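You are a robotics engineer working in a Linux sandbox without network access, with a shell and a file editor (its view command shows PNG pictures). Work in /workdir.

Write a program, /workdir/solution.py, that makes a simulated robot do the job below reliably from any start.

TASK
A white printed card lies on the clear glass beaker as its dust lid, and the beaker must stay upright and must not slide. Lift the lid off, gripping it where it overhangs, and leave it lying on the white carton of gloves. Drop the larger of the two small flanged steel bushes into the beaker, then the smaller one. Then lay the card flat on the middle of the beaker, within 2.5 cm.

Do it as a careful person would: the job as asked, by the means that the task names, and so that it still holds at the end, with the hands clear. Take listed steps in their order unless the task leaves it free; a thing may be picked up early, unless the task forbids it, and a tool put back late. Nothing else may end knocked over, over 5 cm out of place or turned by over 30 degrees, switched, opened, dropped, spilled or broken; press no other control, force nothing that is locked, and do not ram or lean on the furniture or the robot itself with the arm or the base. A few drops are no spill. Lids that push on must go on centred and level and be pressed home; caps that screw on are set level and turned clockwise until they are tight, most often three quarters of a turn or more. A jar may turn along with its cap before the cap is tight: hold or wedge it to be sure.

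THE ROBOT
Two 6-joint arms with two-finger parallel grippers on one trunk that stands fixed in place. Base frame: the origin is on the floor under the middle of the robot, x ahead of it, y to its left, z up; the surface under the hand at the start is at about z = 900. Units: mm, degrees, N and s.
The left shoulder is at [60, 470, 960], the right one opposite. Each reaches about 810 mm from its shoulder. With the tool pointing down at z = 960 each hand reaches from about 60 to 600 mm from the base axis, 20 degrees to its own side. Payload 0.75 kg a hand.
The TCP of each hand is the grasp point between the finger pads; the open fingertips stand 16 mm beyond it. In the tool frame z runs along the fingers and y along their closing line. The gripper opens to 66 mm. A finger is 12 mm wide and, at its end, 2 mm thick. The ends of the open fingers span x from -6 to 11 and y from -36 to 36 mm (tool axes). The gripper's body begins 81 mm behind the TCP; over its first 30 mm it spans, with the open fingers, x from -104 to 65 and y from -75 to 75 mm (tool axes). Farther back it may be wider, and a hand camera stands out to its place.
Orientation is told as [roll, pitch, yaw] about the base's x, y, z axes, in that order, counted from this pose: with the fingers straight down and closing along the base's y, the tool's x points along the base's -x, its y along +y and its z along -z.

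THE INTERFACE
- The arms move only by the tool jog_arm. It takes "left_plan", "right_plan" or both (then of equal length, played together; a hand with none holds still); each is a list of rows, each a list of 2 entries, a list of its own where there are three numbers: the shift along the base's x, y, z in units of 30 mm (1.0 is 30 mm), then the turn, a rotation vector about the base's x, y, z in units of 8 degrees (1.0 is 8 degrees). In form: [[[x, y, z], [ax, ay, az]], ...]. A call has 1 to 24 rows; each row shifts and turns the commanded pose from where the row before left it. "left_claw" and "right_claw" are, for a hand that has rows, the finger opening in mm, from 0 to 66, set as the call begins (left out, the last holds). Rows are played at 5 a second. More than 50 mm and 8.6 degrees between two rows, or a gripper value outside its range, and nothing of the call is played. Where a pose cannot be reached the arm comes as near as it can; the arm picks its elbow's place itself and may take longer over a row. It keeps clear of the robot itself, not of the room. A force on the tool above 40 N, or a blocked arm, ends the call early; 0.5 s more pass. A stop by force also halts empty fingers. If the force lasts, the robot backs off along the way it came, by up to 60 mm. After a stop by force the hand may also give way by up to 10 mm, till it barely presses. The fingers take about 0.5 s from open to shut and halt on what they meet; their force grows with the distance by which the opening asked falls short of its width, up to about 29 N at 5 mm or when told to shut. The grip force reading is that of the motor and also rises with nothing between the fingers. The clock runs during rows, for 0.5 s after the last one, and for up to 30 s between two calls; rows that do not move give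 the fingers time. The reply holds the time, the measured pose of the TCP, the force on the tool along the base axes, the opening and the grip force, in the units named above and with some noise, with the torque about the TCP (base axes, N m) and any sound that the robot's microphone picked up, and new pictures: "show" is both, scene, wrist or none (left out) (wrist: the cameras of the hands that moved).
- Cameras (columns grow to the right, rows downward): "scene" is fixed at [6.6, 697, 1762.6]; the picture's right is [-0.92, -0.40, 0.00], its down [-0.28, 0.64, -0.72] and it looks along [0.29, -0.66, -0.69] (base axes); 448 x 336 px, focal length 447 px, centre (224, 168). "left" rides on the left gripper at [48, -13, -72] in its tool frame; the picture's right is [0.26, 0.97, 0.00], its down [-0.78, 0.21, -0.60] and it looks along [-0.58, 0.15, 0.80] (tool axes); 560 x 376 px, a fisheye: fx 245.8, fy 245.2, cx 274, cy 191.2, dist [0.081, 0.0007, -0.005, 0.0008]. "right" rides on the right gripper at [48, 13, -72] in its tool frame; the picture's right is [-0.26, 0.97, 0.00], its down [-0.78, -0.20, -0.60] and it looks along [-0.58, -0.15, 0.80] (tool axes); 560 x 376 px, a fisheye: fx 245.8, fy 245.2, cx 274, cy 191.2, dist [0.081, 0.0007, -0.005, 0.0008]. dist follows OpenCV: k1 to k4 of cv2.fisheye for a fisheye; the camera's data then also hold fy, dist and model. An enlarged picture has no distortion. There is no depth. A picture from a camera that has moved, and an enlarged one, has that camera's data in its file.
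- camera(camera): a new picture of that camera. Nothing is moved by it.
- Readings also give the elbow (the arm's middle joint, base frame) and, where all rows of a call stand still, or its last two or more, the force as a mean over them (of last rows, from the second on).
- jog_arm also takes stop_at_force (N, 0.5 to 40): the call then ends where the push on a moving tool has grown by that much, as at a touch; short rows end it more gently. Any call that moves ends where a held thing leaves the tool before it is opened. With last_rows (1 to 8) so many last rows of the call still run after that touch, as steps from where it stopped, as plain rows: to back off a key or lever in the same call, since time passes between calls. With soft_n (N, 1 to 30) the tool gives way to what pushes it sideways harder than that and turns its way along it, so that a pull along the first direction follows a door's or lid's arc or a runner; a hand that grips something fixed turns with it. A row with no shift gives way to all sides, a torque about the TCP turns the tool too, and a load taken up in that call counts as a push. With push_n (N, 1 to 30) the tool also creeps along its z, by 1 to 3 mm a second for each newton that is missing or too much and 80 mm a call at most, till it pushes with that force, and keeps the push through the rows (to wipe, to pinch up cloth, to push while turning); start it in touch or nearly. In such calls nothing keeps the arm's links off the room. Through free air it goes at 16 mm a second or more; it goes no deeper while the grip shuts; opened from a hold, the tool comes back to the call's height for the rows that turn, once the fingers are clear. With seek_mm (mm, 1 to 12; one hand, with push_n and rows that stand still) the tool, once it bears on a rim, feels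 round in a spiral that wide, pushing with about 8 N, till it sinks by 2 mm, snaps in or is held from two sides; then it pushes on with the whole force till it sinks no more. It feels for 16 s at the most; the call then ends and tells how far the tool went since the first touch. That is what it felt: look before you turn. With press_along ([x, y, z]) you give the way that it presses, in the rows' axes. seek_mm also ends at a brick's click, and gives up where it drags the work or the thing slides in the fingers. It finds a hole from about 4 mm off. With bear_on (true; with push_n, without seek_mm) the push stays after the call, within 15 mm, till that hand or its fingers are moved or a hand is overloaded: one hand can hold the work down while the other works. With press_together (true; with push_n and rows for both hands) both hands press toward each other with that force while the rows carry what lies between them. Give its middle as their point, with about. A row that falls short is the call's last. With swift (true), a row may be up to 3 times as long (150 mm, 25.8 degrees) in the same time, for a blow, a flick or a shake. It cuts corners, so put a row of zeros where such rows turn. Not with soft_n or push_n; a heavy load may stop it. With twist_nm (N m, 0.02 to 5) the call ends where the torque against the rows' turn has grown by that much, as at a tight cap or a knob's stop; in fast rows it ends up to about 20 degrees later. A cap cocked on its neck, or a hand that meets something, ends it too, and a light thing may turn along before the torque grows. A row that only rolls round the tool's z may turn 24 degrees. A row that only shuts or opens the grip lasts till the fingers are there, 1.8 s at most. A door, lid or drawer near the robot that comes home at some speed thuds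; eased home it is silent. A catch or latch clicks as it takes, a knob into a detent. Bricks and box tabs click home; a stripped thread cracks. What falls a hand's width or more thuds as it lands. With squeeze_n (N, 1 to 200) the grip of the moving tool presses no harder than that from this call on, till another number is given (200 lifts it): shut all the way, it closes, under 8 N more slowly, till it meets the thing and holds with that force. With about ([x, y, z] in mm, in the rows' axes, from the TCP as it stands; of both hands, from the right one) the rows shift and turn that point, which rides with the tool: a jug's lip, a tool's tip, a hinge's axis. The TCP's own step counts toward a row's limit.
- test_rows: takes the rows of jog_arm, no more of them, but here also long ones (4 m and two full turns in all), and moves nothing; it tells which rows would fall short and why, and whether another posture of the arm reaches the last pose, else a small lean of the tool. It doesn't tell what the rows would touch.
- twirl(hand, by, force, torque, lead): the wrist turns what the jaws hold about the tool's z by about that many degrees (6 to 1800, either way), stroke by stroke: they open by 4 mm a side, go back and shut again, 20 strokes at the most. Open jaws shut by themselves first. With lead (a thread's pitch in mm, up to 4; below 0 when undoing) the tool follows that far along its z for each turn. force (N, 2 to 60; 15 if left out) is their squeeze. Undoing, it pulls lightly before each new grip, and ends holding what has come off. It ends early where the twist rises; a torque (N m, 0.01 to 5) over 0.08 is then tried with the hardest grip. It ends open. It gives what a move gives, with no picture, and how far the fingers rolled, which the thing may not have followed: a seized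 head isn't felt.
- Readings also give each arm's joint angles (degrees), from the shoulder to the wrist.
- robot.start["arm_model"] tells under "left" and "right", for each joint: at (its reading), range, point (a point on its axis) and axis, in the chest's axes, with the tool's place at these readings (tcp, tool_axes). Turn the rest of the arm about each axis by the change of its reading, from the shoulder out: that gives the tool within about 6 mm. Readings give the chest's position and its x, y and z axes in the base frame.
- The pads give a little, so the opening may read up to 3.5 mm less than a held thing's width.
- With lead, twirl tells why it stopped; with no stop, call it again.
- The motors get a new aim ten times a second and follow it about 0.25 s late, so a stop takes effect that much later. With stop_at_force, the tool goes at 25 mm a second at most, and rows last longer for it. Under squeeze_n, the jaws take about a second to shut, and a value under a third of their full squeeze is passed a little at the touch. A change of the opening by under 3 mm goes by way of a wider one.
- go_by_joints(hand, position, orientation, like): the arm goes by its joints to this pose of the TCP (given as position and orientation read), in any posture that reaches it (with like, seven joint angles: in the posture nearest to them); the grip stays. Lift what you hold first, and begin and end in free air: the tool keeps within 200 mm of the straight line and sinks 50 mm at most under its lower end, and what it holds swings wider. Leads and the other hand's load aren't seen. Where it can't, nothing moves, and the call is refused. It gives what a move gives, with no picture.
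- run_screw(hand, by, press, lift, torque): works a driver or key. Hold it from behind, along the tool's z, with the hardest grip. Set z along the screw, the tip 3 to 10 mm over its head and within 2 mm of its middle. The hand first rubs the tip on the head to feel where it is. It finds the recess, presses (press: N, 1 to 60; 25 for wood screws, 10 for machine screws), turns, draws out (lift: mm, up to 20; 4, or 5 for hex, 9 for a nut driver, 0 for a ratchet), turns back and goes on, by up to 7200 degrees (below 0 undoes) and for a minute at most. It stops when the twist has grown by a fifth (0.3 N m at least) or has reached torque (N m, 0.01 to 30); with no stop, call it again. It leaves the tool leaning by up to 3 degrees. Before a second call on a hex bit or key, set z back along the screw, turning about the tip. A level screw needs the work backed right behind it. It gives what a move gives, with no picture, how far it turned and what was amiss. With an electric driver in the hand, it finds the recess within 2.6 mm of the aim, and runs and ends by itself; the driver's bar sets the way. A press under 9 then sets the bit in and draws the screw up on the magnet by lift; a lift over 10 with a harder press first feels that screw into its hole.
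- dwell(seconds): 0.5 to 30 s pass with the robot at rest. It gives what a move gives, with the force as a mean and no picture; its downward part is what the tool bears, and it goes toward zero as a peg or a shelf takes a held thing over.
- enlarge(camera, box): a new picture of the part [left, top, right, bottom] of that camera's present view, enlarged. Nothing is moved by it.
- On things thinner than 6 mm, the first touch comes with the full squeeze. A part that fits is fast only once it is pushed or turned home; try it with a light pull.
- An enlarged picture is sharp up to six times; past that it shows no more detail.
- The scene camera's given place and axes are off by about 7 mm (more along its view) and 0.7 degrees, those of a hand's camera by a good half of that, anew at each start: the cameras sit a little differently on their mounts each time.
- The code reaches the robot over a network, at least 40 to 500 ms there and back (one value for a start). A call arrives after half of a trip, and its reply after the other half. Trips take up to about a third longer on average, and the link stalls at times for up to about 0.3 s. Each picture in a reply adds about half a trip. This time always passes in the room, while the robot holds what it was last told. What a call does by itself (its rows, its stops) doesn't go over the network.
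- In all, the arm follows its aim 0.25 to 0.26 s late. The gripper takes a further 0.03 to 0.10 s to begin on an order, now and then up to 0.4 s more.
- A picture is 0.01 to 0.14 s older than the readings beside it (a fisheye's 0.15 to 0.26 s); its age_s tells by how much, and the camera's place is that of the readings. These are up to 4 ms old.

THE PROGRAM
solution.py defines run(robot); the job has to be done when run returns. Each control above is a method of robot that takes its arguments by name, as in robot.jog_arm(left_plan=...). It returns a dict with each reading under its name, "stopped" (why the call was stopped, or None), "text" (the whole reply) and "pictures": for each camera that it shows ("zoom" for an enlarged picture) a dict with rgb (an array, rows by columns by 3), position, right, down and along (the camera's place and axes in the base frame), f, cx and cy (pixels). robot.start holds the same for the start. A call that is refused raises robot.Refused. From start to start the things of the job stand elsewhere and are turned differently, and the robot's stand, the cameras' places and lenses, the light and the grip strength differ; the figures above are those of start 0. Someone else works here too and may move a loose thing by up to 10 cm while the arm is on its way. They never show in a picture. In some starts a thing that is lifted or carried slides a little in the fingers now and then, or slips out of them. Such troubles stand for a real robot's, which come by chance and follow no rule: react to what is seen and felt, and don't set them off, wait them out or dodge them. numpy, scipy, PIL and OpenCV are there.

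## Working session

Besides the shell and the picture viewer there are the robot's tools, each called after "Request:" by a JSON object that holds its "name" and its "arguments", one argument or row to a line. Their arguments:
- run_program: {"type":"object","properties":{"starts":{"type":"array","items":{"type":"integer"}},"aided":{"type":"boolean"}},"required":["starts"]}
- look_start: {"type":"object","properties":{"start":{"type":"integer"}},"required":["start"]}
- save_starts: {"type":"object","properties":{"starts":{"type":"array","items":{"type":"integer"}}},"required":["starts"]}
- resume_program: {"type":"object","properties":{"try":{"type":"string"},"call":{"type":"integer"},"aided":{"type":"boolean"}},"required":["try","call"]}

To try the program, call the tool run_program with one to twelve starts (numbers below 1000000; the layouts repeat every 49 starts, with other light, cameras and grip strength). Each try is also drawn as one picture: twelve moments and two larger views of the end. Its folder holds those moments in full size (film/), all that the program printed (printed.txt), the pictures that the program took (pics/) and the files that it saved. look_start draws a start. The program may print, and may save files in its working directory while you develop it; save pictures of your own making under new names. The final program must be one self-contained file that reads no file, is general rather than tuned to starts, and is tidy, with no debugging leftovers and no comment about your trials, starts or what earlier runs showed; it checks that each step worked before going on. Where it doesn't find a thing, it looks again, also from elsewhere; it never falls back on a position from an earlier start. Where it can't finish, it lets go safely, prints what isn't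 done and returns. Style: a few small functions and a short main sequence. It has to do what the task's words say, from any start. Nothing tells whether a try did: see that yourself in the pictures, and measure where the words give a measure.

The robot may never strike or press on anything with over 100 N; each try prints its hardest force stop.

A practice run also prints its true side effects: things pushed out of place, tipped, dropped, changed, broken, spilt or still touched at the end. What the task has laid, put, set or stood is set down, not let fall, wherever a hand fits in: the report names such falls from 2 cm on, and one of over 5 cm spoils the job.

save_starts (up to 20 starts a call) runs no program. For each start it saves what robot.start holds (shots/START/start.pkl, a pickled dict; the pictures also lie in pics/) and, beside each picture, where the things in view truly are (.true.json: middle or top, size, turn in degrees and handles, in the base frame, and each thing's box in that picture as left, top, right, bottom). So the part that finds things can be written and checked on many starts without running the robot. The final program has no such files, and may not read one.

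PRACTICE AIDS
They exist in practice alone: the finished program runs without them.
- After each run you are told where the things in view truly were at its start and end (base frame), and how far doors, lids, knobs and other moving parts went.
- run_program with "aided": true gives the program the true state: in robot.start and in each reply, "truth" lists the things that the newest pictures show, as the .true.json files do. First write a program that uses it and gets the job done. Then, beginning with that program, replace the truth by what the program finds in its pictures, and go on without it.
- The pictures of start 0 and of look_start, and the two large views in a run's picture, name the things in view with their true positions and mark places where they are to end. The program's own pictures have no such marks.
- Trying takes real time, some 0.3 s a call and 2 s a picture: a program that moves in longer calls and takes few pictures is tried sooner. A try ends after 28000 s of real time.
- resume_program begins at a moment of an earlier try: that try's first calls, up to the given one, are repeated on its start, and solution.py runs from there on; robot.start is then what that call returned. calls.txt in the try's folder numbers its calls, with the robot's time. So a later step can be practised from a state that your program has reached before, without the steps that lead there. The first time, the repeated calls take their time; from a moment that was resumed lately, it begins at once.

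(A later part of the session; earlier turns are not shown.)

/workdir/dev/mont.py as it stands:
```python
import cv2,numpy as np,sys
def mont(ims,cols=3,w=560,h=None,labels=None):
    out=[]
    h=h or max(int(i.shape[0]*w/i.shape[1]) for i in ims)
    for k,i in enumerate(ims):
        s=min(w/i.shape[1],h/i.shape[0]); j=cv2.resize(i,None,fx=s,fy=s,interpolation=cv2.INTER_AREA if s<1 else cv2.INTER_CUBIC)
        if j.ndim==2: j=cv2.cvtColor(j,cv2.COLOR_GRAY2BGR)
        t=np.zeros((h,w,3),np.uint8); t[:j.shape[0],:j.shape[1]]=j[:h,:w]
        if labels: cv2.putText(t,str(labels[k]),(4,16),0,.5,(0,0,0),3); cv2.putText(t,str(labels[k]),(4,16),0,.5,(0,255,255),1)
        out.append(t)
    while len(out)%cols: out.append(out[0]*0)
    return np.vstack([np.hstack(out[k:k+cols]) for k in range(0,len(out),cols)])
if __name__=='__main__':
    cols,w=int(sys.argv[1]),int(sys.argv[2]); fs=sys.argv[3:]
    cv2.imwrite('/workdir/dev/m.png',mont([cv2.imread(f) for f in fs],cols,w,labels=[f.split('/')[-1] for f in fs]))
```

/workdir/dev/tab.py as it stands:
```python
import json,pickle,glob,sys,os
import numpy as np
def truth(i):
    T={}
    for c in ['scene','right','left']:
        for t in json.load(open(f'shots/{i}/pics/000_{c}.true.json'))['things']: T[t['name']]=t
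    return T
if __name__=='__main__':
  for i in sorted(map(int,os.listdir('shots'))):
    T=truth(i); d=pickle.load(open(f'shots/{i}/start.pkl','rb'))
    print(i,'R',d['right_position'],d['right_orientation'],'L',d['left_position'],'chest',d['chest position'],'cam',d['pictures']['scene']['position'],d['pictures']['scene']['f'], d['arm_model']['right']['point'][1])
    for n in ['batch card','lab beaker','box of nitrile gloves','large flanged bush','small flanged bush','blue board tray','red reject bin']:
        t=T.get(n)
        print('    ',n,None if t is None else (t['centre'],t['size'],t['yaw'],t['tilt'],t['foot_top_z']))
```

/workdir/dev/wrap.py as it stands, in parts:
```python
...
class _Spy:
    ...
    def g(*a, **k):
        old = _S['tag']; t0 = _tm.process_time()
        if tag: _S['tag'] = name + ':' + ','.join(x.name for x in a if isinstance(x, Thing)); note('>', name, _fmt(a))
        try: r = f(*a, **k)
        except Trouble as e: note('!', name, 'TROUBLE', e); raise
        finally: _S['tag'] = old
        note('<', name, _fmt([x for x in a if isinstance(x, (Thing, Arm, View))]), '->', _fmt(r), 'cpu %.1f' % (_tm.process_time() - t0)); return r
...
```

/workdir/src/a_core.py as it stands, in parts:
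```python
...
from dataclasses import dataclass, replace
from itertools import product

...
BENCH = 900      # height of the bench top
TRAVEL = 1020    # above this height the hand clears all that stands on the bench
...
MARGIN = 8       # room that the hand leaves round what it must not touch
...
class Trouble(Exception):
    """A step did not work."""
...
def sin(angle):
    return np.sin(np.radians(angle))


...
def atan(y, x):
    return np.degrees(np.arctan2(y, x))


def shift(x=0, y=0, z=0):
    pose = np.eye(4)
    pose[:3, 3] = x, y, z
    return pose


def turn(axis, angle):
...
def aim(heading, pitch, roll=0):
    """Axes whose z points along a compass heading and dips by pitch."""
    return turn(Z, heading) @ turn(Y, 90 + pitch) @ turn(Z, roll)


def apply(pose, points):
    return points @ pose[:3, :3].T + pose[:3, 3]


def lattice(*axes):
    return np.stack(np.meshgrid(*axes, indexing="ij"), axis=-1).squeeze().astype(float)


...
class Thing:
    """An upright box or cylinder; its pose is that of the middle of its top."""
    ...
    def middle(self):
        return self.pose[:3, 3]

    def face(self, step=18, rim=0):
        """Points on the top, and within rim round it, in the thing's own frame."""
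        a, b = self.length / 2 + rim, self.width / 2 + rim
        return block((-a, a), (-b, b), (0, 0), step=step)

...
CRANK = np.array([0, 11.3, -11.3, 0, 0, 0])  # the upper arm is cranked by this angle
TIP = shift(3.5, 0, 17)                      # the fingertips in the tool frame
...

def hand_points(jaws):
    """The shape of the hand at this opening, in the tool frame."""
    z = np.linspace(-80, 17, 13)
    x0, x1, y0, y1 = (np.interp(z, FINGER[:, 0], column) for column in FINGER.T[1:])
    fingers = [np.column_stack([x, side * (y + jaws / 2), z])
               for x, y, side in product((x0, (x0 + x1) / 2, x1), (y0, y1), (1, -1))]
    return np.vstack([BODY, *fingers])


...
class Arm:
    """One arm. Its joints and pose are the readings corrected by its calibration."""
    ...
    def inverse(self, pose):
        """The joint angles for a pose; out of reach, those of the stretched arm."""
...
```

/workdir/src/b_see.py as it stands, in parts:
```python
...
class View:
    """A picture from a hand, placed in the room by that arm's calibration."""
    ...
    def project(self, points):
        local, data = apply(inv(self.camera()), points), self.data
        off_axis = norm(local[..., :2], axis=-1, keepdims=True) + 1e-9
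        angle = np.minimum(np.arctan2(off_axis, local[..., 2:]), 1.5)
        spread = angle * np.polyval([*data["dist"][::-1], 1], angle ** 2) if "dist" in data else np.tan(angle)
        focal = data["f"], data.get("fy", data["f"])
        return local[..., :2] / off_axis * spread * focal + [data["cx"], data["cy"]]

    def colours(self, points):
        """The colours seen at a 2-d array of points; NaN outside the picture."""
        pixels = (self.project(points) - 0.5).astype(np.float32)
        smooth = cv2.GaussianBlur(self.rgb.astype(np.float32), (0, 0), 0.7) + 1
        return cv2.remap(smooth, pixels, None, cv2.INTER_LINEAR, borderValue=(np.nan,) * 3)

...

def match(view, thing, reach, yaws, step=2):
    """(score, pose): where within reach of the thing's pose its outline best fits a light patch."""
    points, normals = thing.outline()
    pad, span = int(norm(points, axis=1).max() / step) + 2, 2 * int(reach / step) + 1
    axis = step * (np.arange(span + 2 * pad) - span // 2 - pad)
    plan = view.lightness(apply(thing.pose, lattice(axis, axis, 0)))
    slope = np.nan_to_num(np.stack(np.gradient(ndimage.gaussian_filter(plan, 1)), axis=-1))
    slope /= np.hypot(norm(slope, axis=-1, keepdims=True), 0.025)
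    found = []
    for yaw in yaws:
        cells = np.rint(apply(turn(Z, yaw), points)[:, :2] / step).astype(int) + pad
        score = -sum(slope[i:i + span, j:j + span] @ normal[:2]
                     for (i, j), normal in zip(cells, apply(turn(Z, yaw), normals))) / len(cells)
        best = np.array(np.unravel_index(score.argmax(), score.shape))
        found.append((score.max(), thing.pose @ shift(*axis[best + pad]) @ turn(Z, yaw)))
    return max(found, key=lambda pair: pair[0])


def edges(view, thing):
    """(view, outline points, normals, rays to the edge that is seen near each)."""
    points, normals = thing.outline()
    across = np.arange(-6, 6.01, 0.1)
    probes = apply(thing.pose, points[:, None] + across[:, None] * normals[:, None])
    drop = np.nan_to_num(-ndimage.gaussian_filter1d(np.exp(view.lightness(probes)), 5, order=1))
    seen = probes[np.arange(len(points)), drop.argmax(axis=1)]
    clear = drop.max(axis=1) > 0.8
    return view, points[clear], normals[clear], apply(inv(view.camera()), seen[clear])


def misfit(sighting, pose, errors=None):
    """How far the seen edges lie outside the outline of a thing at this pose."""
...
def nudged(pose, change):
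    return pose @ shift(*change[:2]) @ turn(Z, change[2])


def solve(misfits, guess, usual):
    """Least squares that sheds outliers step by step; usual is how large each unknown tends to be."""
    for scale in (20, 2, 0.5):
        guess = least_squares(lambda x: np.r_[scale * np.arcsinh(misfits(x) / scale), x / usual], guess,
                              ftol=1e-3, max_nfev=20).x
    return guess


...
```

```bash
cd /workdir && cut -c1-220 runs/010_start10/notes.txt | grep -v '#[0-9]* [lr] ' | head -120; python3 dev/mont.py 6 320 $(ls runs/010_start10/pics/*.png | tail -n +3)
```

```text
   0.0         T batch card [612.0, 251.0, 996.0] -51.0 0
   0.0         T box of nitrile gloves [465.0, -178.0, 933.0] 30.0 0
   0.0         T large flanged bush [260.0, 73.0, 911.0] -74.0 0
   0.0         T lab beaker [613.0, 252.0, 947.0] -140.0 0
   0.0         T small flanged bush [277.0, 248.0, 910.0] 22.0 0
   2.7       miss [ 1.6 -0.2 -3.9] q [ -0.  -6.  66.   0. 100.  -0.] dq [-0.3  0.5  0.2  0.4  0.2 -0.4]
  10.3       miss [ 0.5  0.  -0.9] q [ -0.  -7.  66.   1. 100.  -0.] dq [-0.4  0.   0.2  0.6 -0.2 -0.4]
  18.8       miss [-0.9 -0.6 -0.5] q [ 30.   6.  56.  15. 104. 114.] dq [ 0.  -0.   0.1 -0.   0.3 -0. ]
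  18.8 < match (view#6, card<[480.   0. 997.] 0.0> ERR[-132. -251.    0.]) -> (0.70, <[ 774. -213.  997.] 4.0>) cpu 0.2
  22.9       miss [ 1.2  0.7 -1.7] q [ 20.  12.  57.  12.  81. 119.] dq [ 0.1  0.3 -0.1 -0.2 -0.   0.3]
  22.9 < match (view#8, card<[480.   0. 997.] 0.0> ERR[-132. -251.    0.]) -> (0.70, <[ 756. -279.  997.] 80.0>) cpu 0.1
  27.6       miss [ 0.1 -0.1 -1.8] q [ 38.  12.  70.  16.  54. 110.] dq [-0.1  0.1  0.2  0.3 -0.  -0.4]
  27.6 < match (view#10, card<[480.   0. 997.] 0.0> ERR[-132. -251.    0.]) -> (0.62, <[ 483. -147.  997.] 28.0>) cpu 0.1
  32.4       miss [0.5 0.4 0.9] q [ 50.  14.  53.  17.  84. 110.] dq [-0.1  0.2 -0.3  0.1  0.1  0.2]
  32.4 < match (view#12, card<[480.   0. 997.] 0.0> ERR[-132. -251.    0.]) -> (0.89, <[624. 246. 997.] 128.0>) cpu 0.1
  42.2       miss [-2.8 -0.8  2.8] q [ -0.  -7.  66.   0. 100.  -0.] dq [-0.3 -0.4 -0.2  0.2  0.3 -0.2]
  50.5       miss [ 0.9 -0.4 -1.3] q [ -30.    7.   56.  -15.  104. -114.] dq [ 0.3  0.1  0.3 -0.5 -0.2  0.3]
  50.5 < match (view#17, card<[480.   0. 997.] 0.0> ERR[-132. -251.    0.]) -> (0.81, <[618. 219. 997.] 128.0>) cpu 0.1
  54.7       miss [ 0.6 -0.4 -1.2] q [ -20.   11.   57.  -12.   81. -119.] dq [-0.   0.1  0.1  0.  -0.1 -0.1]
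  54.7 < match (view#19, card<[480.   0. 997.] 0.0> ERR[-132. -251.    0.]) -> (0.94, <[621. 234. 997.] 128.0>) cpu 0.1
  59.4       miss [ 0.1 -0.6 -1. ] q [ -39.   12.   69.  -16.   54. -110.] dq [-0.   0.2 -0.1 -0.1  0.2  0.2]
  59.4 < match (view#21, card<[480.   0. 997.] 0.0> ERR[-132. -251.    0.]) -> (0.97, <[615. 240. 997.] 132.0>) cpu 0.1
  64.0       miss [-0.9 -0.4  0.3] q [ -51.   14.   54.  -16.   84. -110.] dq [-0.2 -0.  -0.1  0.3  0.  -0.4]
  64.0 < match (view#23, card<[480.   0. 997.] 0.0> ERR[-132. -251.    0.]) -> (0.76, <[579. 249. 997.] 132.0>) cpu 0.1
  74.0       miss [-1.3  0.5  0.5] q [  0.  -7.  66.  -0. 101.   0.] dq [ 0.3  0.1 -0.3 -0.3  0.6  0.3]
  74.0 card card<[615. 240. 997.] 132.0> ERR[  3. -11.   0.]
  74.0 > calibrate ((right, left), card<[615. 240. 997.] 132.0> ERR[  3. -11.   0.])
  84.8       miss [ 2.  -0.2 -0.3] q [40. 57. 28. 57. 38. 64.] dq [-0.1  0.4 -0.4  0.4 -0.1 -0.4]
  84.8 < match (view#28, card<[615. 240. 997.] 132.0> ERR[  3. -11.   0.]) -> (0.96, <[608.6 253.1 997. ] 130.0>) cpu 0.0
  84.8 < adjust (card<[611.2 263.  997. ] 128.8> ERR[-0.8 12.   0. ]) -> None cpu 0.1
 100.1       miss [ 0.2  0.4 -5.3] q [  39.   46.   34.   25.   42. -160.] dq [ 0.2  0.1  0.6 -0.6 -0.3  0.1]
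 100.1 < match (view#32, card<[611.2 263.  997. ] 128.8> ERR[-0.8 12.   0. ]) -> (0.98, <[613.1 267.  997. ] 128.8>) cpu 0.0
 100.1 < adjust (card<[597.7 261.5 997. ] 129.7> ERR[-14.3  10.5   0. ]) -> None cpu 0.1
 119.3       miss [0.  0.2 3. ] q [ 65.  -0.  83. -28.  27. 153.] dq [-0.2  0.1 -0.7  1.4  0.3 -1.1]
 119.3 < match (view#37, card<[597.7 261.5 997. ] 129.7> ERR[-14.3  10.5   0. ]) -> (0.99, <[600.7 264.  997. ] 129.7>) cpu 0.0
 119.3 < adjust (card<[596.1 261.  997. ] 130.0> ERR[-15.9  10.    0. ]) -> None cpu 0.1
 134.2       miss [-0.8  1.6 -1.8] q [ 74.  43.  31. -51.  69. -74.] dq [ 0.1  0.2  0.   0.1 -0.1  0.1]
 134.2 < match (view#41, card<[596.1 261.  997. ] 130.0> ERR[-15.9  10.    0. ]) -> (0.99, <[597.7 262.3 997. ] 130.0>) cpu 0.0
 134.2 < adjust (card<[596.1 261.6 997. ] 130.1> ERR[-15.9  10.6   0. ]) -> None cpu 0.1
 139.7       miss [-0.6 -0.   5.5] q [  56.   57.   21.  -23.   43. -106.] dq [ 0.  -0.2 -0.3  0.1  0.   0.2]
 139.7 < match (view#43, card<[596.1 261.6 997. ] 130.1> ERR[-15.9  10.6   0. ]) -> (0.99, <[596.1 261.6 997. ] 130.1>) cpu 0.0
 139.7 < adjust (card<[594.9 259.8 997. ] 130.0> ERR[-17.1   8.8   0. ]) -> None cpu 0.1
 153.4       miss [ 1.4 -0.4 -1.8] q [26.  7. 76. 63. 52. 57.] dq [-0.3  0.2  0.1  0.6  0.2 -0.6]
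 153.4 < match (view#47, card<[594.9 259.8 997. ] 130.0> ERR[-17.1   8.8   0. ]) -> (0.99, <[594.9 259.8 997. ] 130.0>) cpu 0.0
 153.4 < adjust (card<[595.5 260.5 997. ] 130.0> ERR[-16.5   9.5   0. ]) -> None cpu 0.1
 168.4       miss [-0.6  1.1  1.1] q [  55.   25.   60.  -25.   37. -104.] dq [ 0.1  0.1 -0.2  0.1 -0.  -0.3]
 168.4 < match (view#51, card<[595.5 260.5 997. ] 130.0> ERR[-16.5   9.5   0. ]) -> (0.99, <[597.  261.8 997. ] 130.0>) cpu 0.0
 168.4 < adjust (card<[594.8 259.2 997. ] 130.1> ERR[-17.2   8.2   0. ]) -> None cpu 0.2
 179.3       miss [-1.  -0.1 -0.5] q [ -0.  -7.  66.   0. 100.  -0.] dq [-0.2 -0.3  0.3  0.3 -0.1 -0.2]
 188.0       miss [0.5 0.3 1.5] q [ -14.   28.   37.  -15.   86. -114.] dq [-0.   0.1 -0.4  0.1  0.1 -0.1]
 188.0 < match (view#56, card<[594.8 259.2 997. ] 130.1> ERR[-17.2   8.2   0. ]) -> (0.94, <[617. 236. 997.] 130.1>) cpu 0.0
 188.0 < adjust (card<[605.9 251.1 997. ] 129.2> ERR[-6.1  0.1  0. ]) -> None cpu 0.2
 208.8       miss [1.2 0.2 0.4] q [-42. -10. 122.  97.  28. 129.] dq [ 0.4  0.1  0.   1.  -0.5 -1. ]
 208.8 < match (view#61, card<[605.9 251.1 997. ] 129.2> ERR[-6.1  0.1  0. ]) -> (0.98, <[601.1 260.1 997. ] 131.2>) cpu 0.0
 208.8 < adjust (card<[605.9 251.  997. ] 129.2> ERR[-6.1  0.   0. ]) -> None cpu 0.2
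 220.9       miss [-0.5  0.8  0.9] q [-20.  34.  24.   4.  96. 160.] dq [ 0.1 -0.3  0.3 -0.2 -0.2  0.2]
 220.9 < match (view#64, card<[605.9 251.  997. ] 129.2> ERR[-6.1  0.   0. ]) -> (0.97, <[610.3 252.  997. ] 129.2>) cpu 0.0
 220.9 < adjust (card<[605.9 251.2 997. ] 129.1> ERR[-6.1  0.2  0. ]) -> None cpu 0.2
 236.8       miss [ 1.6  0.9 -0.1] q [ -8. -13. 124. -99.  24. -17.] dq [ 0.1  0.2 -0.  -1.1 -0.1  1.2]
 236.8 < match (view#68, card<[605.9 251.2 997. ] 129.1> ERR[-6.1  0.2  0. ]) -> (0.98, <[605.9 251.2 997. ] 129.1>) cpu 0.0
 236.8 < adjust (card<[605.7 251.3 997. ] 129.1> ERR[-6.3  0.3  0. ]) -> None cpu 0.2
 251.2       miss [-0.2 -0.2 -1.3] q [-51.  16.  73.  49.  80.  58.] dq [ 0.  -0.1  0.3 -0.2 -0.3 -0.2]
 251.2 < match (view#72, card<[605.7 251.3 997. ] 129.1> ERR[-6.3  0.3  0. ]) -> (0.98, <[604.5 252.9 997. ] 129.1>) cpu 0.0
 251.2 < adjust (card<[605.6 251.4 997. ] 129.2> ERR[-6.4  0.4  0. ]) -> None cpu 0.3
 263.1       miss [ 0.8 -0.  -0.3] q [ -50.    3.   95.   53.   50. -143.] dq [ 0.2  0.2 -0.2 -0.4  0.  -0. ]
 263.1 < match (view#75, card<[605.6 251.4 997. ] 129.2> ERR[-6.4  0.4  0. ]) -> (0.99, <[607.1 252.6 997. ] 129.2>) cpu 0.0
 263.1 < adjust (card<[605.6 251.3 997. ] 129.2> ERR[-6.4  0.3  0. ]) -> None cpu 0.3
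 278.1       miss [-0.7  1.1  0.6] q [ 14.  32.  57. -57.  97.  22.] dq [ 0.  -0.  -0.4  0.5  0.3  0.2]
 278.1 < match (view#79, card<[605.6 251.3 997. ] 129.2> ERR[-6.4  0.3  0. ]) -> (0.97, <[606.9 249.8 997. ] 129.2>) cpu 0.0
 278.1 < adjust (card<[605.7 251.3 997. ] 129.2> ERR[-6.3  0.3  0. ]) -> None cpu 0.3
 286.0       miss [-1.6 -0.3  0. ] q [  0.  -7.  66.  -0. 100.   0.] dq [ 0.2 -0.3  0.2 -0.4  0.1  0.3]
 286.0 < calibrate (card<[605.7 251.3 997. ] 129.2> ERR[-6.3  0.3  0. ]) -> None cpu 3.8
 293.7       miss [-0.6 -1.5 -1.6] q [ 16.  22.  42.  30. 100.  83.] dq [-0.1 -0.4  0.8 -0.2 -0.2 -0.4]
 302.3       miss [-0.6 -0.5  2.7] q [ -0.  -7.  66.   0. 100.  -0.] dq [-0.4 -0.1 -0.5  0.4  0.2 -0.2]
 311.2       miss [ 0.9 -0.5  1.6] q [-52.  34.  50. -19. 101. -54.] dq [-0.1  0.  -0.4  0.3  0.1 -0.3]
 317.6       miss [ 0.4  0.1 -0.3] q [-33.  11.  82. -16.  98. -32.] dq [-0.   0.   0.   0.1 -0.1 -0. ]
 324.4       miss [-1.1  0.2  0.5] q [ -0.  -7.  66.   0. 100.   0.] dq [-0.1 -0.1 -0.1  0.2  0.3  0.1]
 324.4 cal {'right': array([-0.9, -0.2,  0.2,  2.4,  1.3, -0.8, -5.8,  4.9, -5.8,  0.1,  0.6,  0.5]), 'left': array([-1.3,  0.1,  0.1,  3.2,  1.3, -1.9, -1.5,  1.2, -0.8, -0.3,  0.3,  0.2])} cpu 7.619260252
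```

View /workdir/dev/m.png

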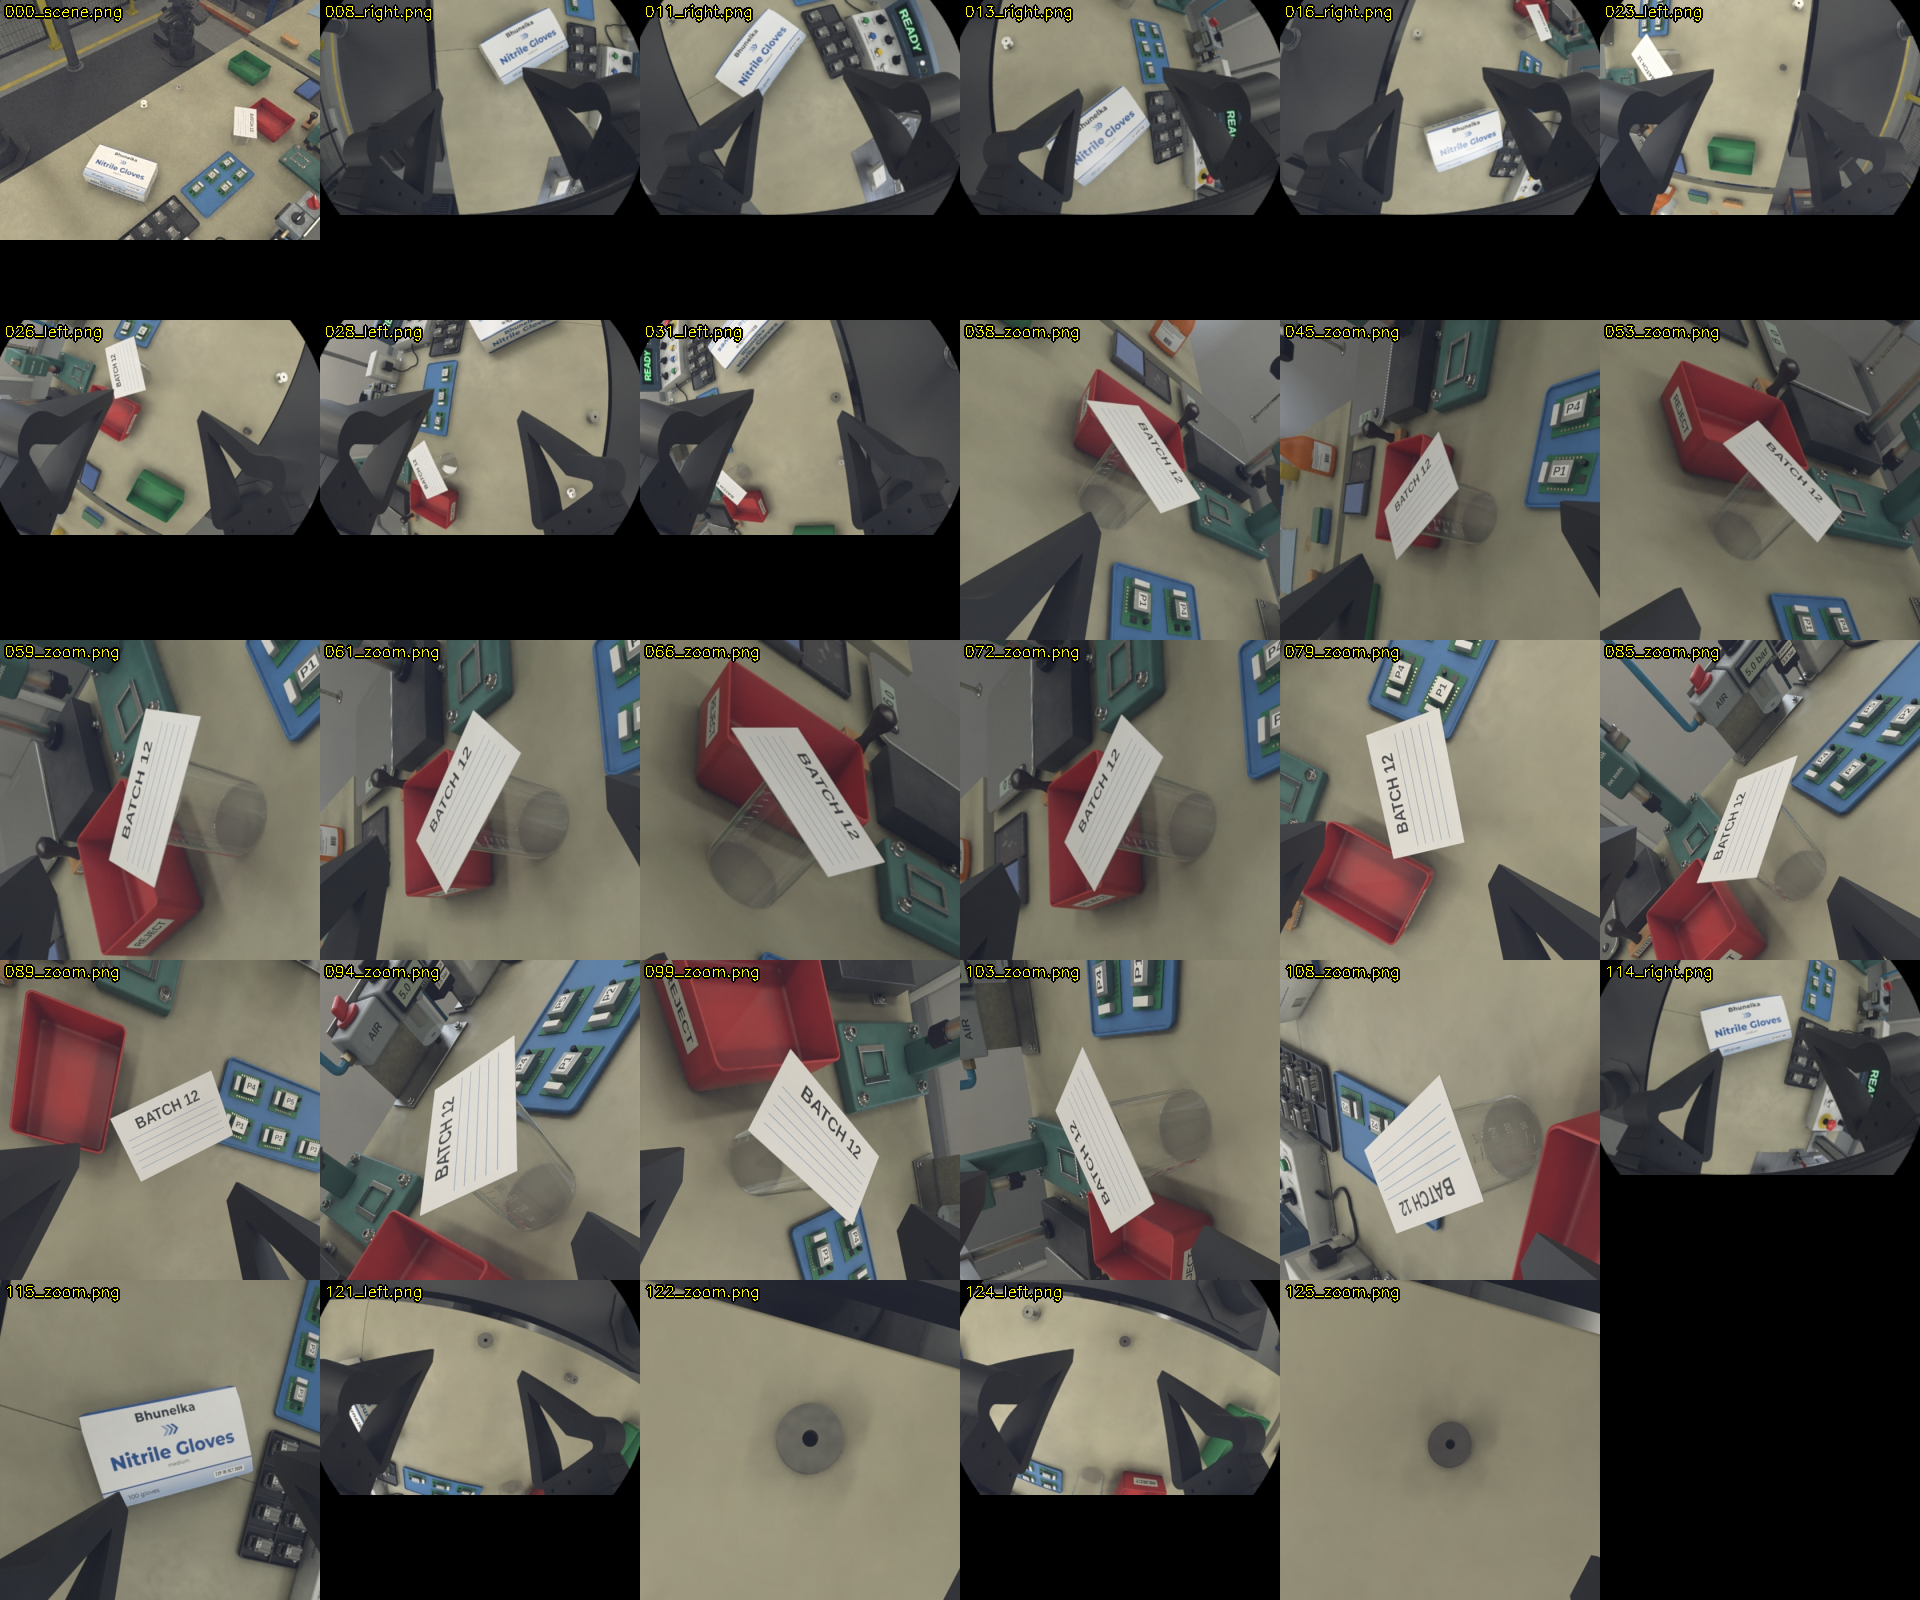

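```bash
cd /workdir && cat > src/d_plan.py <<'EOF'
# ---------------------------------------------------------------- planning

CARD_JAWS = 30   # the opening with which the fingers go round the card's edge
NO_WAY = np.inf, None


def cheapest(options):
    return min(options, key=lambda option: option[0], default=NO_WAY)


def raised(pose, *load):
    """The pose lifted straight up until the hand and its load may travel."""
    lowest = apply(pose, np.vstack([hand_points(66), *load]))[:, Z].min()
    return shift(z=max(TRAVEL - lowest, 0) + 10) @ pose


def card_grips(card):
    """(cost, frame): points near the card's ends to pinch, x being the way that the fingers point."""
    for end, skew, inset in product((0, 180), range(-90, 91, 15), (17, 11)):
        spot = shift(inset - card.length / 2, (inset - card.width / 2) * sin(skew), -card.height / 2)
        yield (skew / 30) ** 2 + 3 * (17 - inset), turn(Z, end) @ spot @ turn(Z, skew)


def scoop(world, arm, card, support, grip, roll):
    """(cost, poses) to come beside the card, get round its edge, tip it up on its far side and lift it.

    The hand is too bulky to come in level, so it dips as little as it can. Backwards, the poses lay the card down.
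    """
    pinch, sheet = card.pose @ grip, apply(card.pose, card.face(step=5))
    if norm(pinch[:3, 3] - arm.shoulder) > arm.links.sum() + 15:
        return NO_WAY
    span = apply(inv(pinch), sheet[support.beside(sheet) < 2])[:, X].max(initial=0)
    hold = aim(0, 0, roll) @ inv(TIP)
    load = apply(inv(grip @ hold), card.face())
    best = NO_WAY
    for pitch in range(8, 33, 4):
        if pitch >= best[0]:
            break
        under = pinch @ shift(z=-CARD_JAWS / 2) @ turn(Y, pitch) @ shift(z=CARD_JAWS / 2) @ hold
        beside = shift(*-50 * pinch[:3, X]) @ under
        held = pinch @ shift(span, 0, 2) @ turn(Y, pitch) @ shift(-span) @ hold
        if pitch + arm.effort([beside, under, held]) >= best[0]:
            continue
        poses = [raised(beside), beside, under, held, raised(held, load)]
        cost = pitch + arm.effort(poses)
        if cost < best[0] and all(world.clear(pose, CARD_JAWS) for pose in (under, beside, held)):
            best = cost, poses
    return best


def places(card, grip, support):
    """(cost, pose) for laying the card on the beaker, or on the carton with the gripped part standing out."""
    top = support.pose @ shift(z=card.height)
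    if support.round:
        return [(6 * abs(sin(yaw)), top @ turn(Z, yaw)) for yaw in range(0, 360, 15)]
    found = []
    for side, along, slant in product(range(0, 360, 90), np.linspace(-1, 1, 9), range(-45, 46, 15)):
        out, wide = abs(turn(Z, side)[:2, :2]) @ [support.length / 2, support.width / 2]
        pose = (top @ turn(Z, side) @ shift(out + 17, along * wide)
                @ turn(Z, slant - atan(grip[Y, 3], grip[X, 3])) @ shift(*-grip[:2, 3]))
        if support.beside(pose[:3, 3]) < -22:
            found.append((norm((pose - top)[:3, 3]) / 4, pose))
    return found


def plan_card(world, source, target):
    """(arm, poses that pick the card up, poses that would pick it up from the target, its pose there)."""
    card, picks, best = world.card, [], NO_WAY
    for arm, (cost, grip), roll in product(world.arms, card_grips(card), (90, -90)):
        effort, pick = scoop(world, arm, card, source, grip, roll)
        picks.append((cost + effort + 2 * (roll * arm.way < 0), arm, grip, roll, pick))
    for cost, arm, grip, roll, pick in sorted(picks, key=lambda option: option[0]):
        for extra, pose in sorted(places(card, grip, target), key=lambda option: option[0]) if pick else []:
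            if cost + extra + 8 >= best[0]:
                break
            effort, lay = scoop(world, arm, replace(card, pose=pose), target, grip, roll)
            best = cheapest([best, (cost + extra + effort, (arm, pick, lay, pose))])
    if best[1] is None:
        raise Trouble(f"neither arm can take the card from the {source.name} to the {target.name}")
    return best[1]


def approach(world, arm, point, jaws, bush):
    """(cost, [pose above, pose]) that brings the pads to a point, as steeply as the arm and the room allow."""
    options = []
    for heading, pitch, roll in product(range(0, 360, 10), range(90, 19, -10), (0, 180)):
        pose = shift(*point) @ aim(heading, pitch, roll) @ shift(-2.5, 0, -3)
        poses = [shift(z=max(TRAVEL + 35 - point[Z], 30)) @ pose, pose]
        options.append((arm.effort(poses) + (90 - pitch) ** 2 / 100 + abs(arm.inverse(pose)[5]) / 60, poses))
    options = sorted((option for option in options if option[0] < np.inf), key=lambda option: option[0])
    return cheapest(next(((cost + extra, poses) for cost, poses in options
                          if world.clear(poses[1], jaws, bush, margin)), NO_WAY)
                    for extra, margin in ((0, 2 * MARGIN), (6, MARGIN)))


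def plan_bush(world, bush):
    """(arm, poses that pick the bush up, poses that bring it into the beaker's mouth)."""
    options = []
    for arm in world.arms:
        cost, pick = approach(world, arm, [*bush.middle[:2], BENCH + 19], bush.width + 18, bush)
        drops = [(approach(world, arm, world.beaker.middle + [0, 0, over], bush.width + 6, bush), over)
                 for over in (0, 15, 30)]
        extra, drop = cheapest((effort + over, poses) for (effort, poses), over in drops)
        options.append((cost + extra, (arm, pick, drop)))
    cost, plan = cheapest(options)
    if cost == np.inf:
        raise Trouble(f"neither arm can take the {bush.name} to the beaker")
    return plan


EOF
cat > src/c_world.py <<'EOF'
# ---------------------------------------------------------------- the things on the bench

CELL = 5
PLAN = lattice(np.arange(0, 800, CELL), np.arange(-750, 750, CELL), BENCH)


def map_clutter(views, known):
    """How high unknown things may stand on each cell of the plan: wherever bare bench shows, the air is free."""
    heights = np.full(PLAN.shape[:2], 60)
    for view in views:
        bare = view.bare()
        for height in range(0, 60, 10):
            free = view.sample(bare, PLAN + [0, 0, height]) > 0.9
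            heights[free] = np.minimum(heights[free], height)
    heights[:np.argmax(np.mean(heights == 0, axis=1) > 0.4)] = 0  # in front of the bench
    for thing in known:
        heights[thing.beside(PLAN) < 15] = 0
    return ndimage.grey_dilation(ndimage.grey_opening(heights, 3), 7)


class World:
    """The arms, the things of the job, and the clutter round them."""

    def __init__(self, robot):
        self.arms = [Arm(robot, "right"), Arm(robot, "left")]
        self.card = Thing("card", 127, 76, 2)
        self.beaker = Thing("beaker", 71, 71, 95, round=True)
        self.carton = Thing("carton", 215, 122, 66)
        self.bushes = [Thing("large bush", 26, 26, 22, round=True), Thing("small bush", 18, 18, 20, round=True)]
        self.clutter = None

    def clear(self, pose, jaws, wanted=None, margin=MARGIN):
        """Whether the hand at this pose keeps its distance from everything but the wanted thing."""
        points = apply(pose, hand_points(jaws))
        cells = (points - PLAN[0, 0])[:, :2].T / CELL
        if (points[:, Z] < BENCH + 3 + ndimage.map_coordinates(self.clutter, cells, order=0, mode="nearest")).any():
            return False
        for thing in (self.beaker, self.carton, *self.bushes):
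            if thing is not wanted and thing.pose is not None:
                aside = thing.beside(points) if thing is self.beaker else np.maximum(thing.beside(points), 0)
                if np.hypot(aside, np.maximum(points[:, Z] - thing.middle[Z], 0)).min() < margin:
                    return False
        return True


EOF
python3 - <<'EOF'
s=open('/workdir/src/b_see.py').read()
a=s.index('    def colours('); b=s.index('def match(')
s=s[:a]+'''    def sample(self, image, points):
        """The values of an image of this view at a 2-d array of points; NaN outside the picture."""
        pixels = (self.project(points) - 0.5).astype(np.float32)
        return cv2.remap(image.astype(np.float32), pixels, None, cv2.INTER_LINEAR, borderValue=np.nan)

    def lightness(self, points):
        return self.sample(cv2.GaussianBlur(self.rgb @ [0.4, 0, 0.6], (0, 0), 0.7) + 30, points)

    def bare(self):
        """Which pixels have the hue of the beige bench top."""
        red, green, blue = np.log(cv2.GaussianBlur(self.rgb + 1.0, (0, 0), 1.2)).transpose(2, 0, 1)
        hue = np.stack([red - green, blue - green], axis=-1)
        beige = (abs(hue - [0.04, -0.17]) < 0.12).all(axis=-1) & (green > np.log(80))
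        if not beige.any():
            return beige
        return (abs(hue - np.median(hue[beige], axis=0)) < 0.06).all(axis=-1) & (green > np.median(green[beige]) - 0.5)


'''+s[b:]
s=s.replace("plan = view.lightness(apply(thing.pose, lattice(axis, axis, 0)))","plan = np.log(view.lightness(apply(thing.pose, lattice(axis, axis, 0))))").replace("np.exp(view.lightness(probes))","view.lightness(probes)")
open('/workdir/src/b_see.py','w').write(s)
s=open('/workdir/src/a_core.py').read()
s=s.replace("def hand_points(jaws):","@cache\ndef hand_points(jaws):").replace("from itertools import product","from functools import cache\nfrom itertools import product")
open('/workdir/src/a_core.py','w').write(s)
EOF
cat > dev/lib.py <<'EOF'
import sys,pickle,time,glob,json,os; sys.path.insert(0,'/workdir/dev')
for f in sorted(glob.glob('/workdir/src/?_*.py')): exec(compile(open(f).read(),f,'exec'))
from tab import truth
from mont import mont
np.set_printoptions(suppress=True,precision=1,linewidth=220)
NAMES={'card':'batch card','beaker':'lab beaker','carton':'box of nitrile gloves','large bush':'large flanged bush','small bush':'small flanged bush'}
class Fake:
    def __init__(s,start): s.start=start
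def tp(t): return None if t is None else shift(*t['centre'][:2],t['foot_top_z'][1])@turn(Z,t['yaw'])
def true_world(i):
    T=truth(i); w=World(Fake(pickle.load(open(f'/workdir/shots/{i}/start.pkl','rb'))))
    for t in (w.card,w.carton,*w.bushes): t.pose=tp(T.get(NAMES[t.name]))
    if w.card.pose is not None: w.beaker.pose=w.card.pose@shift(z=-2)
    H=np.zeros(PLAN.shape[:2])
    for n,t in T.items():
        if n in NAMES.values() or 'size' not in t or t['foot_top_z'][1]<905: continue
        th=Thing(n,*t['size'],pose=tp(t)); m=th.beside(PLAN)<0; H[m]=np.maximum(H[m],min(60,t['foot_top_z'][1]-900+15))
    w.clutter=ndimage.grey_dilation(H,7); return w
def load(run):
    L=pickle.load(open(run+'/log.pkl','rb')); w=World(Fake(L['start'])); A={a.side:a for a in w.arms}; V=[]
    for a in w.arms: a.errors=L['cal'][a.side]
    for e in L['views']:
        a=A[e['side']]; a.reply={a.side+'_joint angles':np.insert((e['reading']-CRANK)*[a.way,1,1,a.way,1,a.way],2,0),a.side+'_opening':e['opening']}
        v=View(a,dict(e['pic'],rgb=cv2.imdecode(e['pic']['rgb'],1))); v.tag,v.n,v.e=e['tag'],e['n'],e; v.t={k:e['truth'].get(n) for k,n in NAMES.items()}; V.append(v)
    return w,V
def save(ims,cols=4,w=400,labels=None,h=None): cv2.imwrite('/workdir/dev/m.png',mont([np.ascontiguousarray(np.nan_to_num(i).clip(0,255).astype(np.uint8)[...,::-1] if i.ndim==3 else np.nan_to_num(i).clip(0,255).astype(np.uint8)) for i in ims],cols,w,h,labels))
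def pitch_of(P): return np.degrees(np.arcsin(-P[2,2]))
EOF
cat > dev/u2.py <<'EOF'
from lib import *
def desc(w,pl):
    arm,pick,lay,pose=pl; g=inv(w.card.pose)@pick[2]
    return f"{arm.side[0]} skew {(atan(g[1,2],g[0,2])+90.1)%180-90.1:4.0f} x{abs((g@TIP)[0,3]):3.0f} p {pitch_of(pick[2]):2.0f} {pitch_of(lay[2]):2.0f} eff {arm.effort(pick):4.1f} {arm.effort(lay):4.1f}"
for i in map(int,sys.argv[1:]) if sys.argv[1:] else range(37):
    w=true_world(i); t0=time.time(); o=f'{i:2d} '
    try:
        pl=plan_card(w,w.beaker,w.carton); o+=desc(w,pl)+f" off {norm((pl[3]-w.carton.pose)[:2,3]):3.0f} | "; w.card.pose=pl[3]
        pl=plan_card(w,w.carton,w.beaker); o+=desc(w,pl)+' | '
    except Trouble as e: o+=str(e)
    o+='%.1fs '%(time.time()-t0)
    for b in w.bushes:
        if b.pose is None: continue
        try: arm,pick,drop=plan_bush(w,b); o+=f"| {arm.side[0]} {pitch_of(pick[1]):2.0f} {pitch_of(drop[1]):2.0f} z{drop[1][2,3]:5.0f} "
        except Trouble as e: o+=str(e)
    print(o,'%.1fs'%(time.time()-t0),flush=True)
EOF
python3 dev/u2.py
```

```text
 0 r skew   15 x 44 p  8 12 eff  0.0  0.2 off  35 | r skew   15 x 43 p 12  8 eff  0.2  0.0 | 1.3s | r 80 60 z 1014 | r 70 60 z 1014  2.9s
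 1 r skew   30 x 45 p  8 12 eff  0.2  1.4 off  37 | r skew   30 x 44 p 12  8 eff  1.4  0.2 | 1.6s | r 90 70 z 1014 | r 70 70 z  999  3.1s
 2 r skew   15 x 44 p  8 12 eff  0.0  2.0 off  35 | r skew   15 x 43 p 12  8 eff  2.0  0.0 | 1.7s | r 80 70 z 1014 | r 80 70 z  999  3.2s
 3 r skew   15 x 44 p  8 12 eff  0.0  0.0 off  38 | r skew   15 x 43 p 12  8 eff  0.0  0.0 | 1.6s | l 60 50 z 1014 | l 90 50 z 1014  3.2s
 4 r skew  -60 x 45 p  8 12 eff  1.5  2.0 off  35 | r skew  -60 x 45 p 12  8 eff  2.0  1.5 | 1.5s | l 80 40 z 1014 | l 60 40 z 1014  3.1s
 5 r skew   15 x 44 p  8 12 eff  0.0  5.0 off  38 | r skew    0 x 43 p 12  8 eff  3.4  0.0 | 1.8s | r 60 60 z 1014 | r 90 60 z 1014  3.6s
 6 l skew   15 x 44 p  8 12 eff  0.0  0.0 off  35 | l skew   15 x 43 p 12  8 eff  0.0  0.0 | 2.4s | l 70 60 z 1014 | l 90 60 z 1014  4.0s
 7 r skew   15 x 44 p  8 12 eff  0.0  0.4 off  31 | r skew   15 x 43 p 12  8 eff  0.4  0.0 | 2.0s | r 90 70 z 1014 | r 90 70 z  999  3.5s
 8 r skew   15 x 44 p  8 12 eff  0.0  0.0 off  31 | r skew   15 x 43 p 12  8 eff  0.0  0.0 | 1.1s | r 90 40 z 1014 | r 60 40 z 1014  2.6s
 9 r skew    0 x 44 p  8 12 eff  0.0  1.9 off  31 | r skew    0 x 43 p 12  8 eff  1.9  0.0 | 1.7s | r 90 70 z 1014 | r 60 70 z  999  3.2s
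10 l skew  -15 x 44 p  8 12 eff  0.0  0.0 off  35 | l skew  -15 x 43 p 12  8 eff  0.0  0.0 | 1.2s | l 90 60 z 1014 | l 90 60 z 1014  2.7s
11 r skew    0 x 44 p  8 12 eff  0.0  6.4 off  38 | r skew    0 x 43 p 12  8 eff  6.4  0.0 | 2.0s | r 90 50 z 1014 | l 90 50 z 1014  3.5s
12 r skew   15 x 44 p  8 12 eff  0.0  0.0 off  31 | r skew   15 x 43 p 12  8 eff  0.0  0.0 | 1.3s | r 90 50 z 1014 | r 50 50 z 1014  2.8s
13 r skew  -75 x 46 p  8 12 eff  0.1  1.8 off  32 | r skew  -75 x 46 p 12  8 eff  1.8  0.1 | 1.7s | r 80 30 z 1014 | l 60 50 z 1014  3.2s
14 l skew   30 x 45 p  8 24 eff  0.0  1.7 off  52 | l skew   30 x 41 p 24  8 eff  1.7  0.0 | 2.6s | r 90 60 z 1014 | r 80 60 z 1014  4.1s
15 r skew  -15 x 44 p  8 12 eff  0.0  1.9 off  35 | r skew  -15 x 43 p 12  8 eff  1.9  0.0 | 2.1s | r 80 70 z 1014 | r 80 70 z  999  3.6s
16 l skew  -15 x 44 p  8 12 eff  0.7  0.3 off  38 | l skew  -15 x 43 p 12  8 eff  0.3  0.7 | 1.5s | r 90 60 z 1014 | r 60 60 z 1014  3.0s
17 l skew  -15 x 44 p  8 12 eff  0.0  0.0 off  35 | l skew  -15 x 43 p 12  8 eff  0.0  0.0 | 1.5s | r 90 50 z 1014 | r 80 50 z 1014  3.0s
18 r skew  -15 x 44 p  8 12 eff  0.0  0.0 off  35 | r skew  -15 x 43 p 12  8 eff  0.0  0.0 | 1.5s | r 90 60 z 1014 | r 80 60 z 1014  3.0s
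19 l skew  -45 x 45 p  8 12 eff  0.0  0.7 off  34 | l skew  -45 x 44 p 12  8 eff  0.7  0.0 | 1.9s | l 90 70 z 1014 | l 90 70 z  999  3.5s
20 r skew   15 x 44 p  8 12 eff  0.0  2.1 off  35 | r skew   15 x 43 p 12  8 eff  2.1  0.0 | 1.4s | r 90 50 z 1014 | l 90 60 z 1014  2.9s
21 r skew  -15 x 43 p 12 12 eff  0.0  1.6 off  35 | r skew  -15 x 43 p 12 12 eff  1.6  0.0 | 1.5s | r 90 40 z 1014 | r 80 40 z 1014  3.0s
22 r skew  -15 x 44 p  8 12 eff  0.1  0.0 off  38 | r skew  -15 x 43 p 12  8 eff  0.0  0.1 | 1.2s | l 70 50 z 1014 | l 50 50 z 1014  2.6s
23 r skew   60 x 45 p  8 12 eff  0.0  0.5 off  32 | r skew   60 x 45 p 12  8 eff  0.5  0.0 | 1.6s | r 90 80 z  998 | r 50 70 z  999  3.1s
24 l skew    0 x 44 p  8 12 eff  0.0  0.1 off  85 | l skew    0 x 43 p 12  8 eff  0.1  0.0 | 2.4s | l 60 50 z 1014 | l 90 50 z 1014  3.9s
25 r skew  -45 x 45 p  8 12 eff  0.0  1.1 off  29 | r skew  -45 x 44 p 12  8 eff  1.1  0.0 | 1.4s | l 90 60 z 1014 | l 80 60 z 1014  3.0s
26 l skew   45 x 45 p  8 12 eff  2.8  0.0 off  36 | l skew   45 x 44 p 12  8 eff  0.0  2.8 | 1.7s | r 70 50 z 1014 | r 60 50 z 1014  3.2s
27 r skew  -45 x 45 p  8 12 eff  0.0  4.3 off  29 | r skew  -45 x 44 p 12  8 eff  4.3  0.0 | 2.0s | r 90 80 z  998 | r 70 80 z  998  3.6s
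28 r skew    0 x 44 p  8 12 eff  0.0  0.1 off  38 | r skew    0 x 43 p 12  8 eff  0.1  0.0 | 1.8s | r 70 50 z 1014 | r 90 50 z 1014  3.3s
29 r skew  -60 x 45 p  8 12 eff  0.0  0.0 off  32 | r skew  -60 x 45 p 12  8 eff  0.0  0.0 | 1.7s | r 90 50 z 1014 | l 90 50 z 1014  3.2s
30 l skew    0 x 44 p  8 12 eff  1.6  1.4 off  38 | l skew    0 x 43 p 12  8 eff  1.4  0.0 | 1.5s | l 80 60 z 1014 | l 90 60 z 1014  3.0s
31 r skew    0 x 44 p  8 12 eff  0.0  1.8 off  35 | r skew    0 x 43 p 12  8 eff  1.8  0.0 | 1.6s | r 90 50 z 1014 | r 90 50 z 1014  3.1s
32 r skew   30 x 45 p  8 12 eff  0.0  3.9 off  37 | r skew   30 x 44 p 12  8 eff  3.9  0.0 | 2.7s | l 90 70 z 1014 | l 90 70 z  999  4.3s
33 r skew   45 x 45 p  8 12 eff  0.2  1.1 off  33 | r skew   45 x 44 p 12  8 eff  1.1  0.2 | 1.4s | l 70 40 z 1014 | l 80 40 z 1014  2.9s
34 l skew   30 x 45 p  8 12 eff  3.5  0.1 off  35 | l skew   30 x 44 p 12  8 eff  0.1  3.5 | 2.2s | l 80 50 z 1014 | l 70 50 z 1014  3.7s
35 l skew  -15 x 44 p  8 12 eff  0.7  0.0 off  79 | l skew  -15 x 43 p 12  8 eff  0.0  0.7 | 1.9s | l 80 70 z 1014 | l 90 70 z  999  3.4s
36 r skew  -45 x 45 p  8 12 eff  0.0  0.0 off  36 | r skew  -45 x 44 p 12  8 eff  0.0  0.0 | 1.3s | l 50 60 z 1014 | l 80 60 z 1014  2.8s
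```

```bash
cd /workdir && cat > dev/u3.py <<'EOF'
from lib import *
w,V=load('runs/010_start10'); ims=[]
for t in (w.card,w.carton,*w.bushes): t.pose=tp(V[-1].t[t.name])
w.beaker.pose=w.card.pose@shift(z=-2)
t0=time.time(); H=map_clutter(V,[]); print(time.time()-t0); ims.append(H*4.); H=map_clutter(V,[w.beaker,w.carton,*w.bushes]); ims.append(H*4.)
for v in V[2:8:2]: ims+= [v.rgb*(.4+.6*v.bare()[...,None])]
for v in V:
    if 'bush' in v.tag and 'dist' not in v.data:
        a=np.arange(-25,25,.1); ims.append(v.lightness(apply(tp(v.t[v.tag]),lattice(a,a,0))))
        g=ims[-1]; m=g<g.min()+20; print(v.tag,np.sqrt(m.sum()/np.pi)*.2,a[np.argwhere(m).mean(0).astype(int)])
    if v.tag=='carton':
        s,p=match(v,w.carton,110,range(0,180,2)); print(s,(p-w.carton.pose)[:3,3]); e=edges(v,replace(w.carton,pose=p)); x=solve(lambda x:misfit(e,nudged(p,x)),np.zeros(3),100); p=nudged(p,x); print((p-w.carton.pose)[:3,3],misfit(e,p))
        a=np.arange(-130,130,.5); ims.append(np.dstack([v.sample(v.rgb[...,k],apply(p,lattice(a,a,0))) for k in range(3)]))
print([ (round(s,2),(p-w.carton.pose)[:2,3]) for s,p in (match(v,w.carton,350,range(0,180,3),3) for v in V[:10])])
save(ims,3,560,h=420)
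EOF
python3 dev/u3.py
```

```text
1.359468936920166
0.8939974217598016 [-6.2 -1.3  0. ]
[-5.9 -4.2  0. ] [-1.7 -0.7  0.2 -0.3 -0.7 -0.1 -0.5  0.3 -0.  -0.5 -1.  -1.8 -0.4  0.1 -0.2 -0.4 -0.2 -0.2 -0.  -0.3  0.   0.   0.  -0.5 -4.5 -3.4 -3.5 -3.6 -3.1 -3.  -3.  -3.1 -3.1 -3.  -5.7 -6.  -5.7 -5.6 -6.  -5.8 -5.8 -5.9 -6.1
 -5.5 -6.1]
0.8768054560447732 [-6.2 -1.3  0. ]
[-6.  -4.6  0. ] [-1.8 -0.8 -0.2 -0.2 -0.2 -0.1 -0.   0.1  0.  -0.1 -0.8 -2.   0.  -0.2 -0.1 -0.2 -0.1 -0.1 -0.1 -0.1 -0.2 -0.2 -0.2 -0.1 -5.1 -3.9 -3.7 -3.7 -3.6 -3.7 -3.6 -3.6 -3.7 -3.8 -5.9 -5.8 -5.9 -5.8 -5.8 -5.8 -5.7 -5.9 -5.9
 -5.8 -6.1]
large bush 5.607942292406237 [-3.7 -6.6]
small bush 3.7559944296638146 [-5.2  4. ]
[(np.float64(0.65), array([362.8, -88.4])), (np.float64(0.53), array([145.3, 378.3])), (np.float64(0.95), array([-9.3, -1.9])), (np.float64(0.86), array([-6.7, -0.4])), (np.float64(0.77), array([-4.1,  1.1])), (np.float64(0.96), array([-6.7, -0.4])), (np.float64(0.46), array([185.9, 374.1])), (np.float64(0.36), array([112.9, 380.4])), (np.float64(0.58), array([274.8, 124. ])), (np.float64(0.6), array([292.1, -73.9]))]
```

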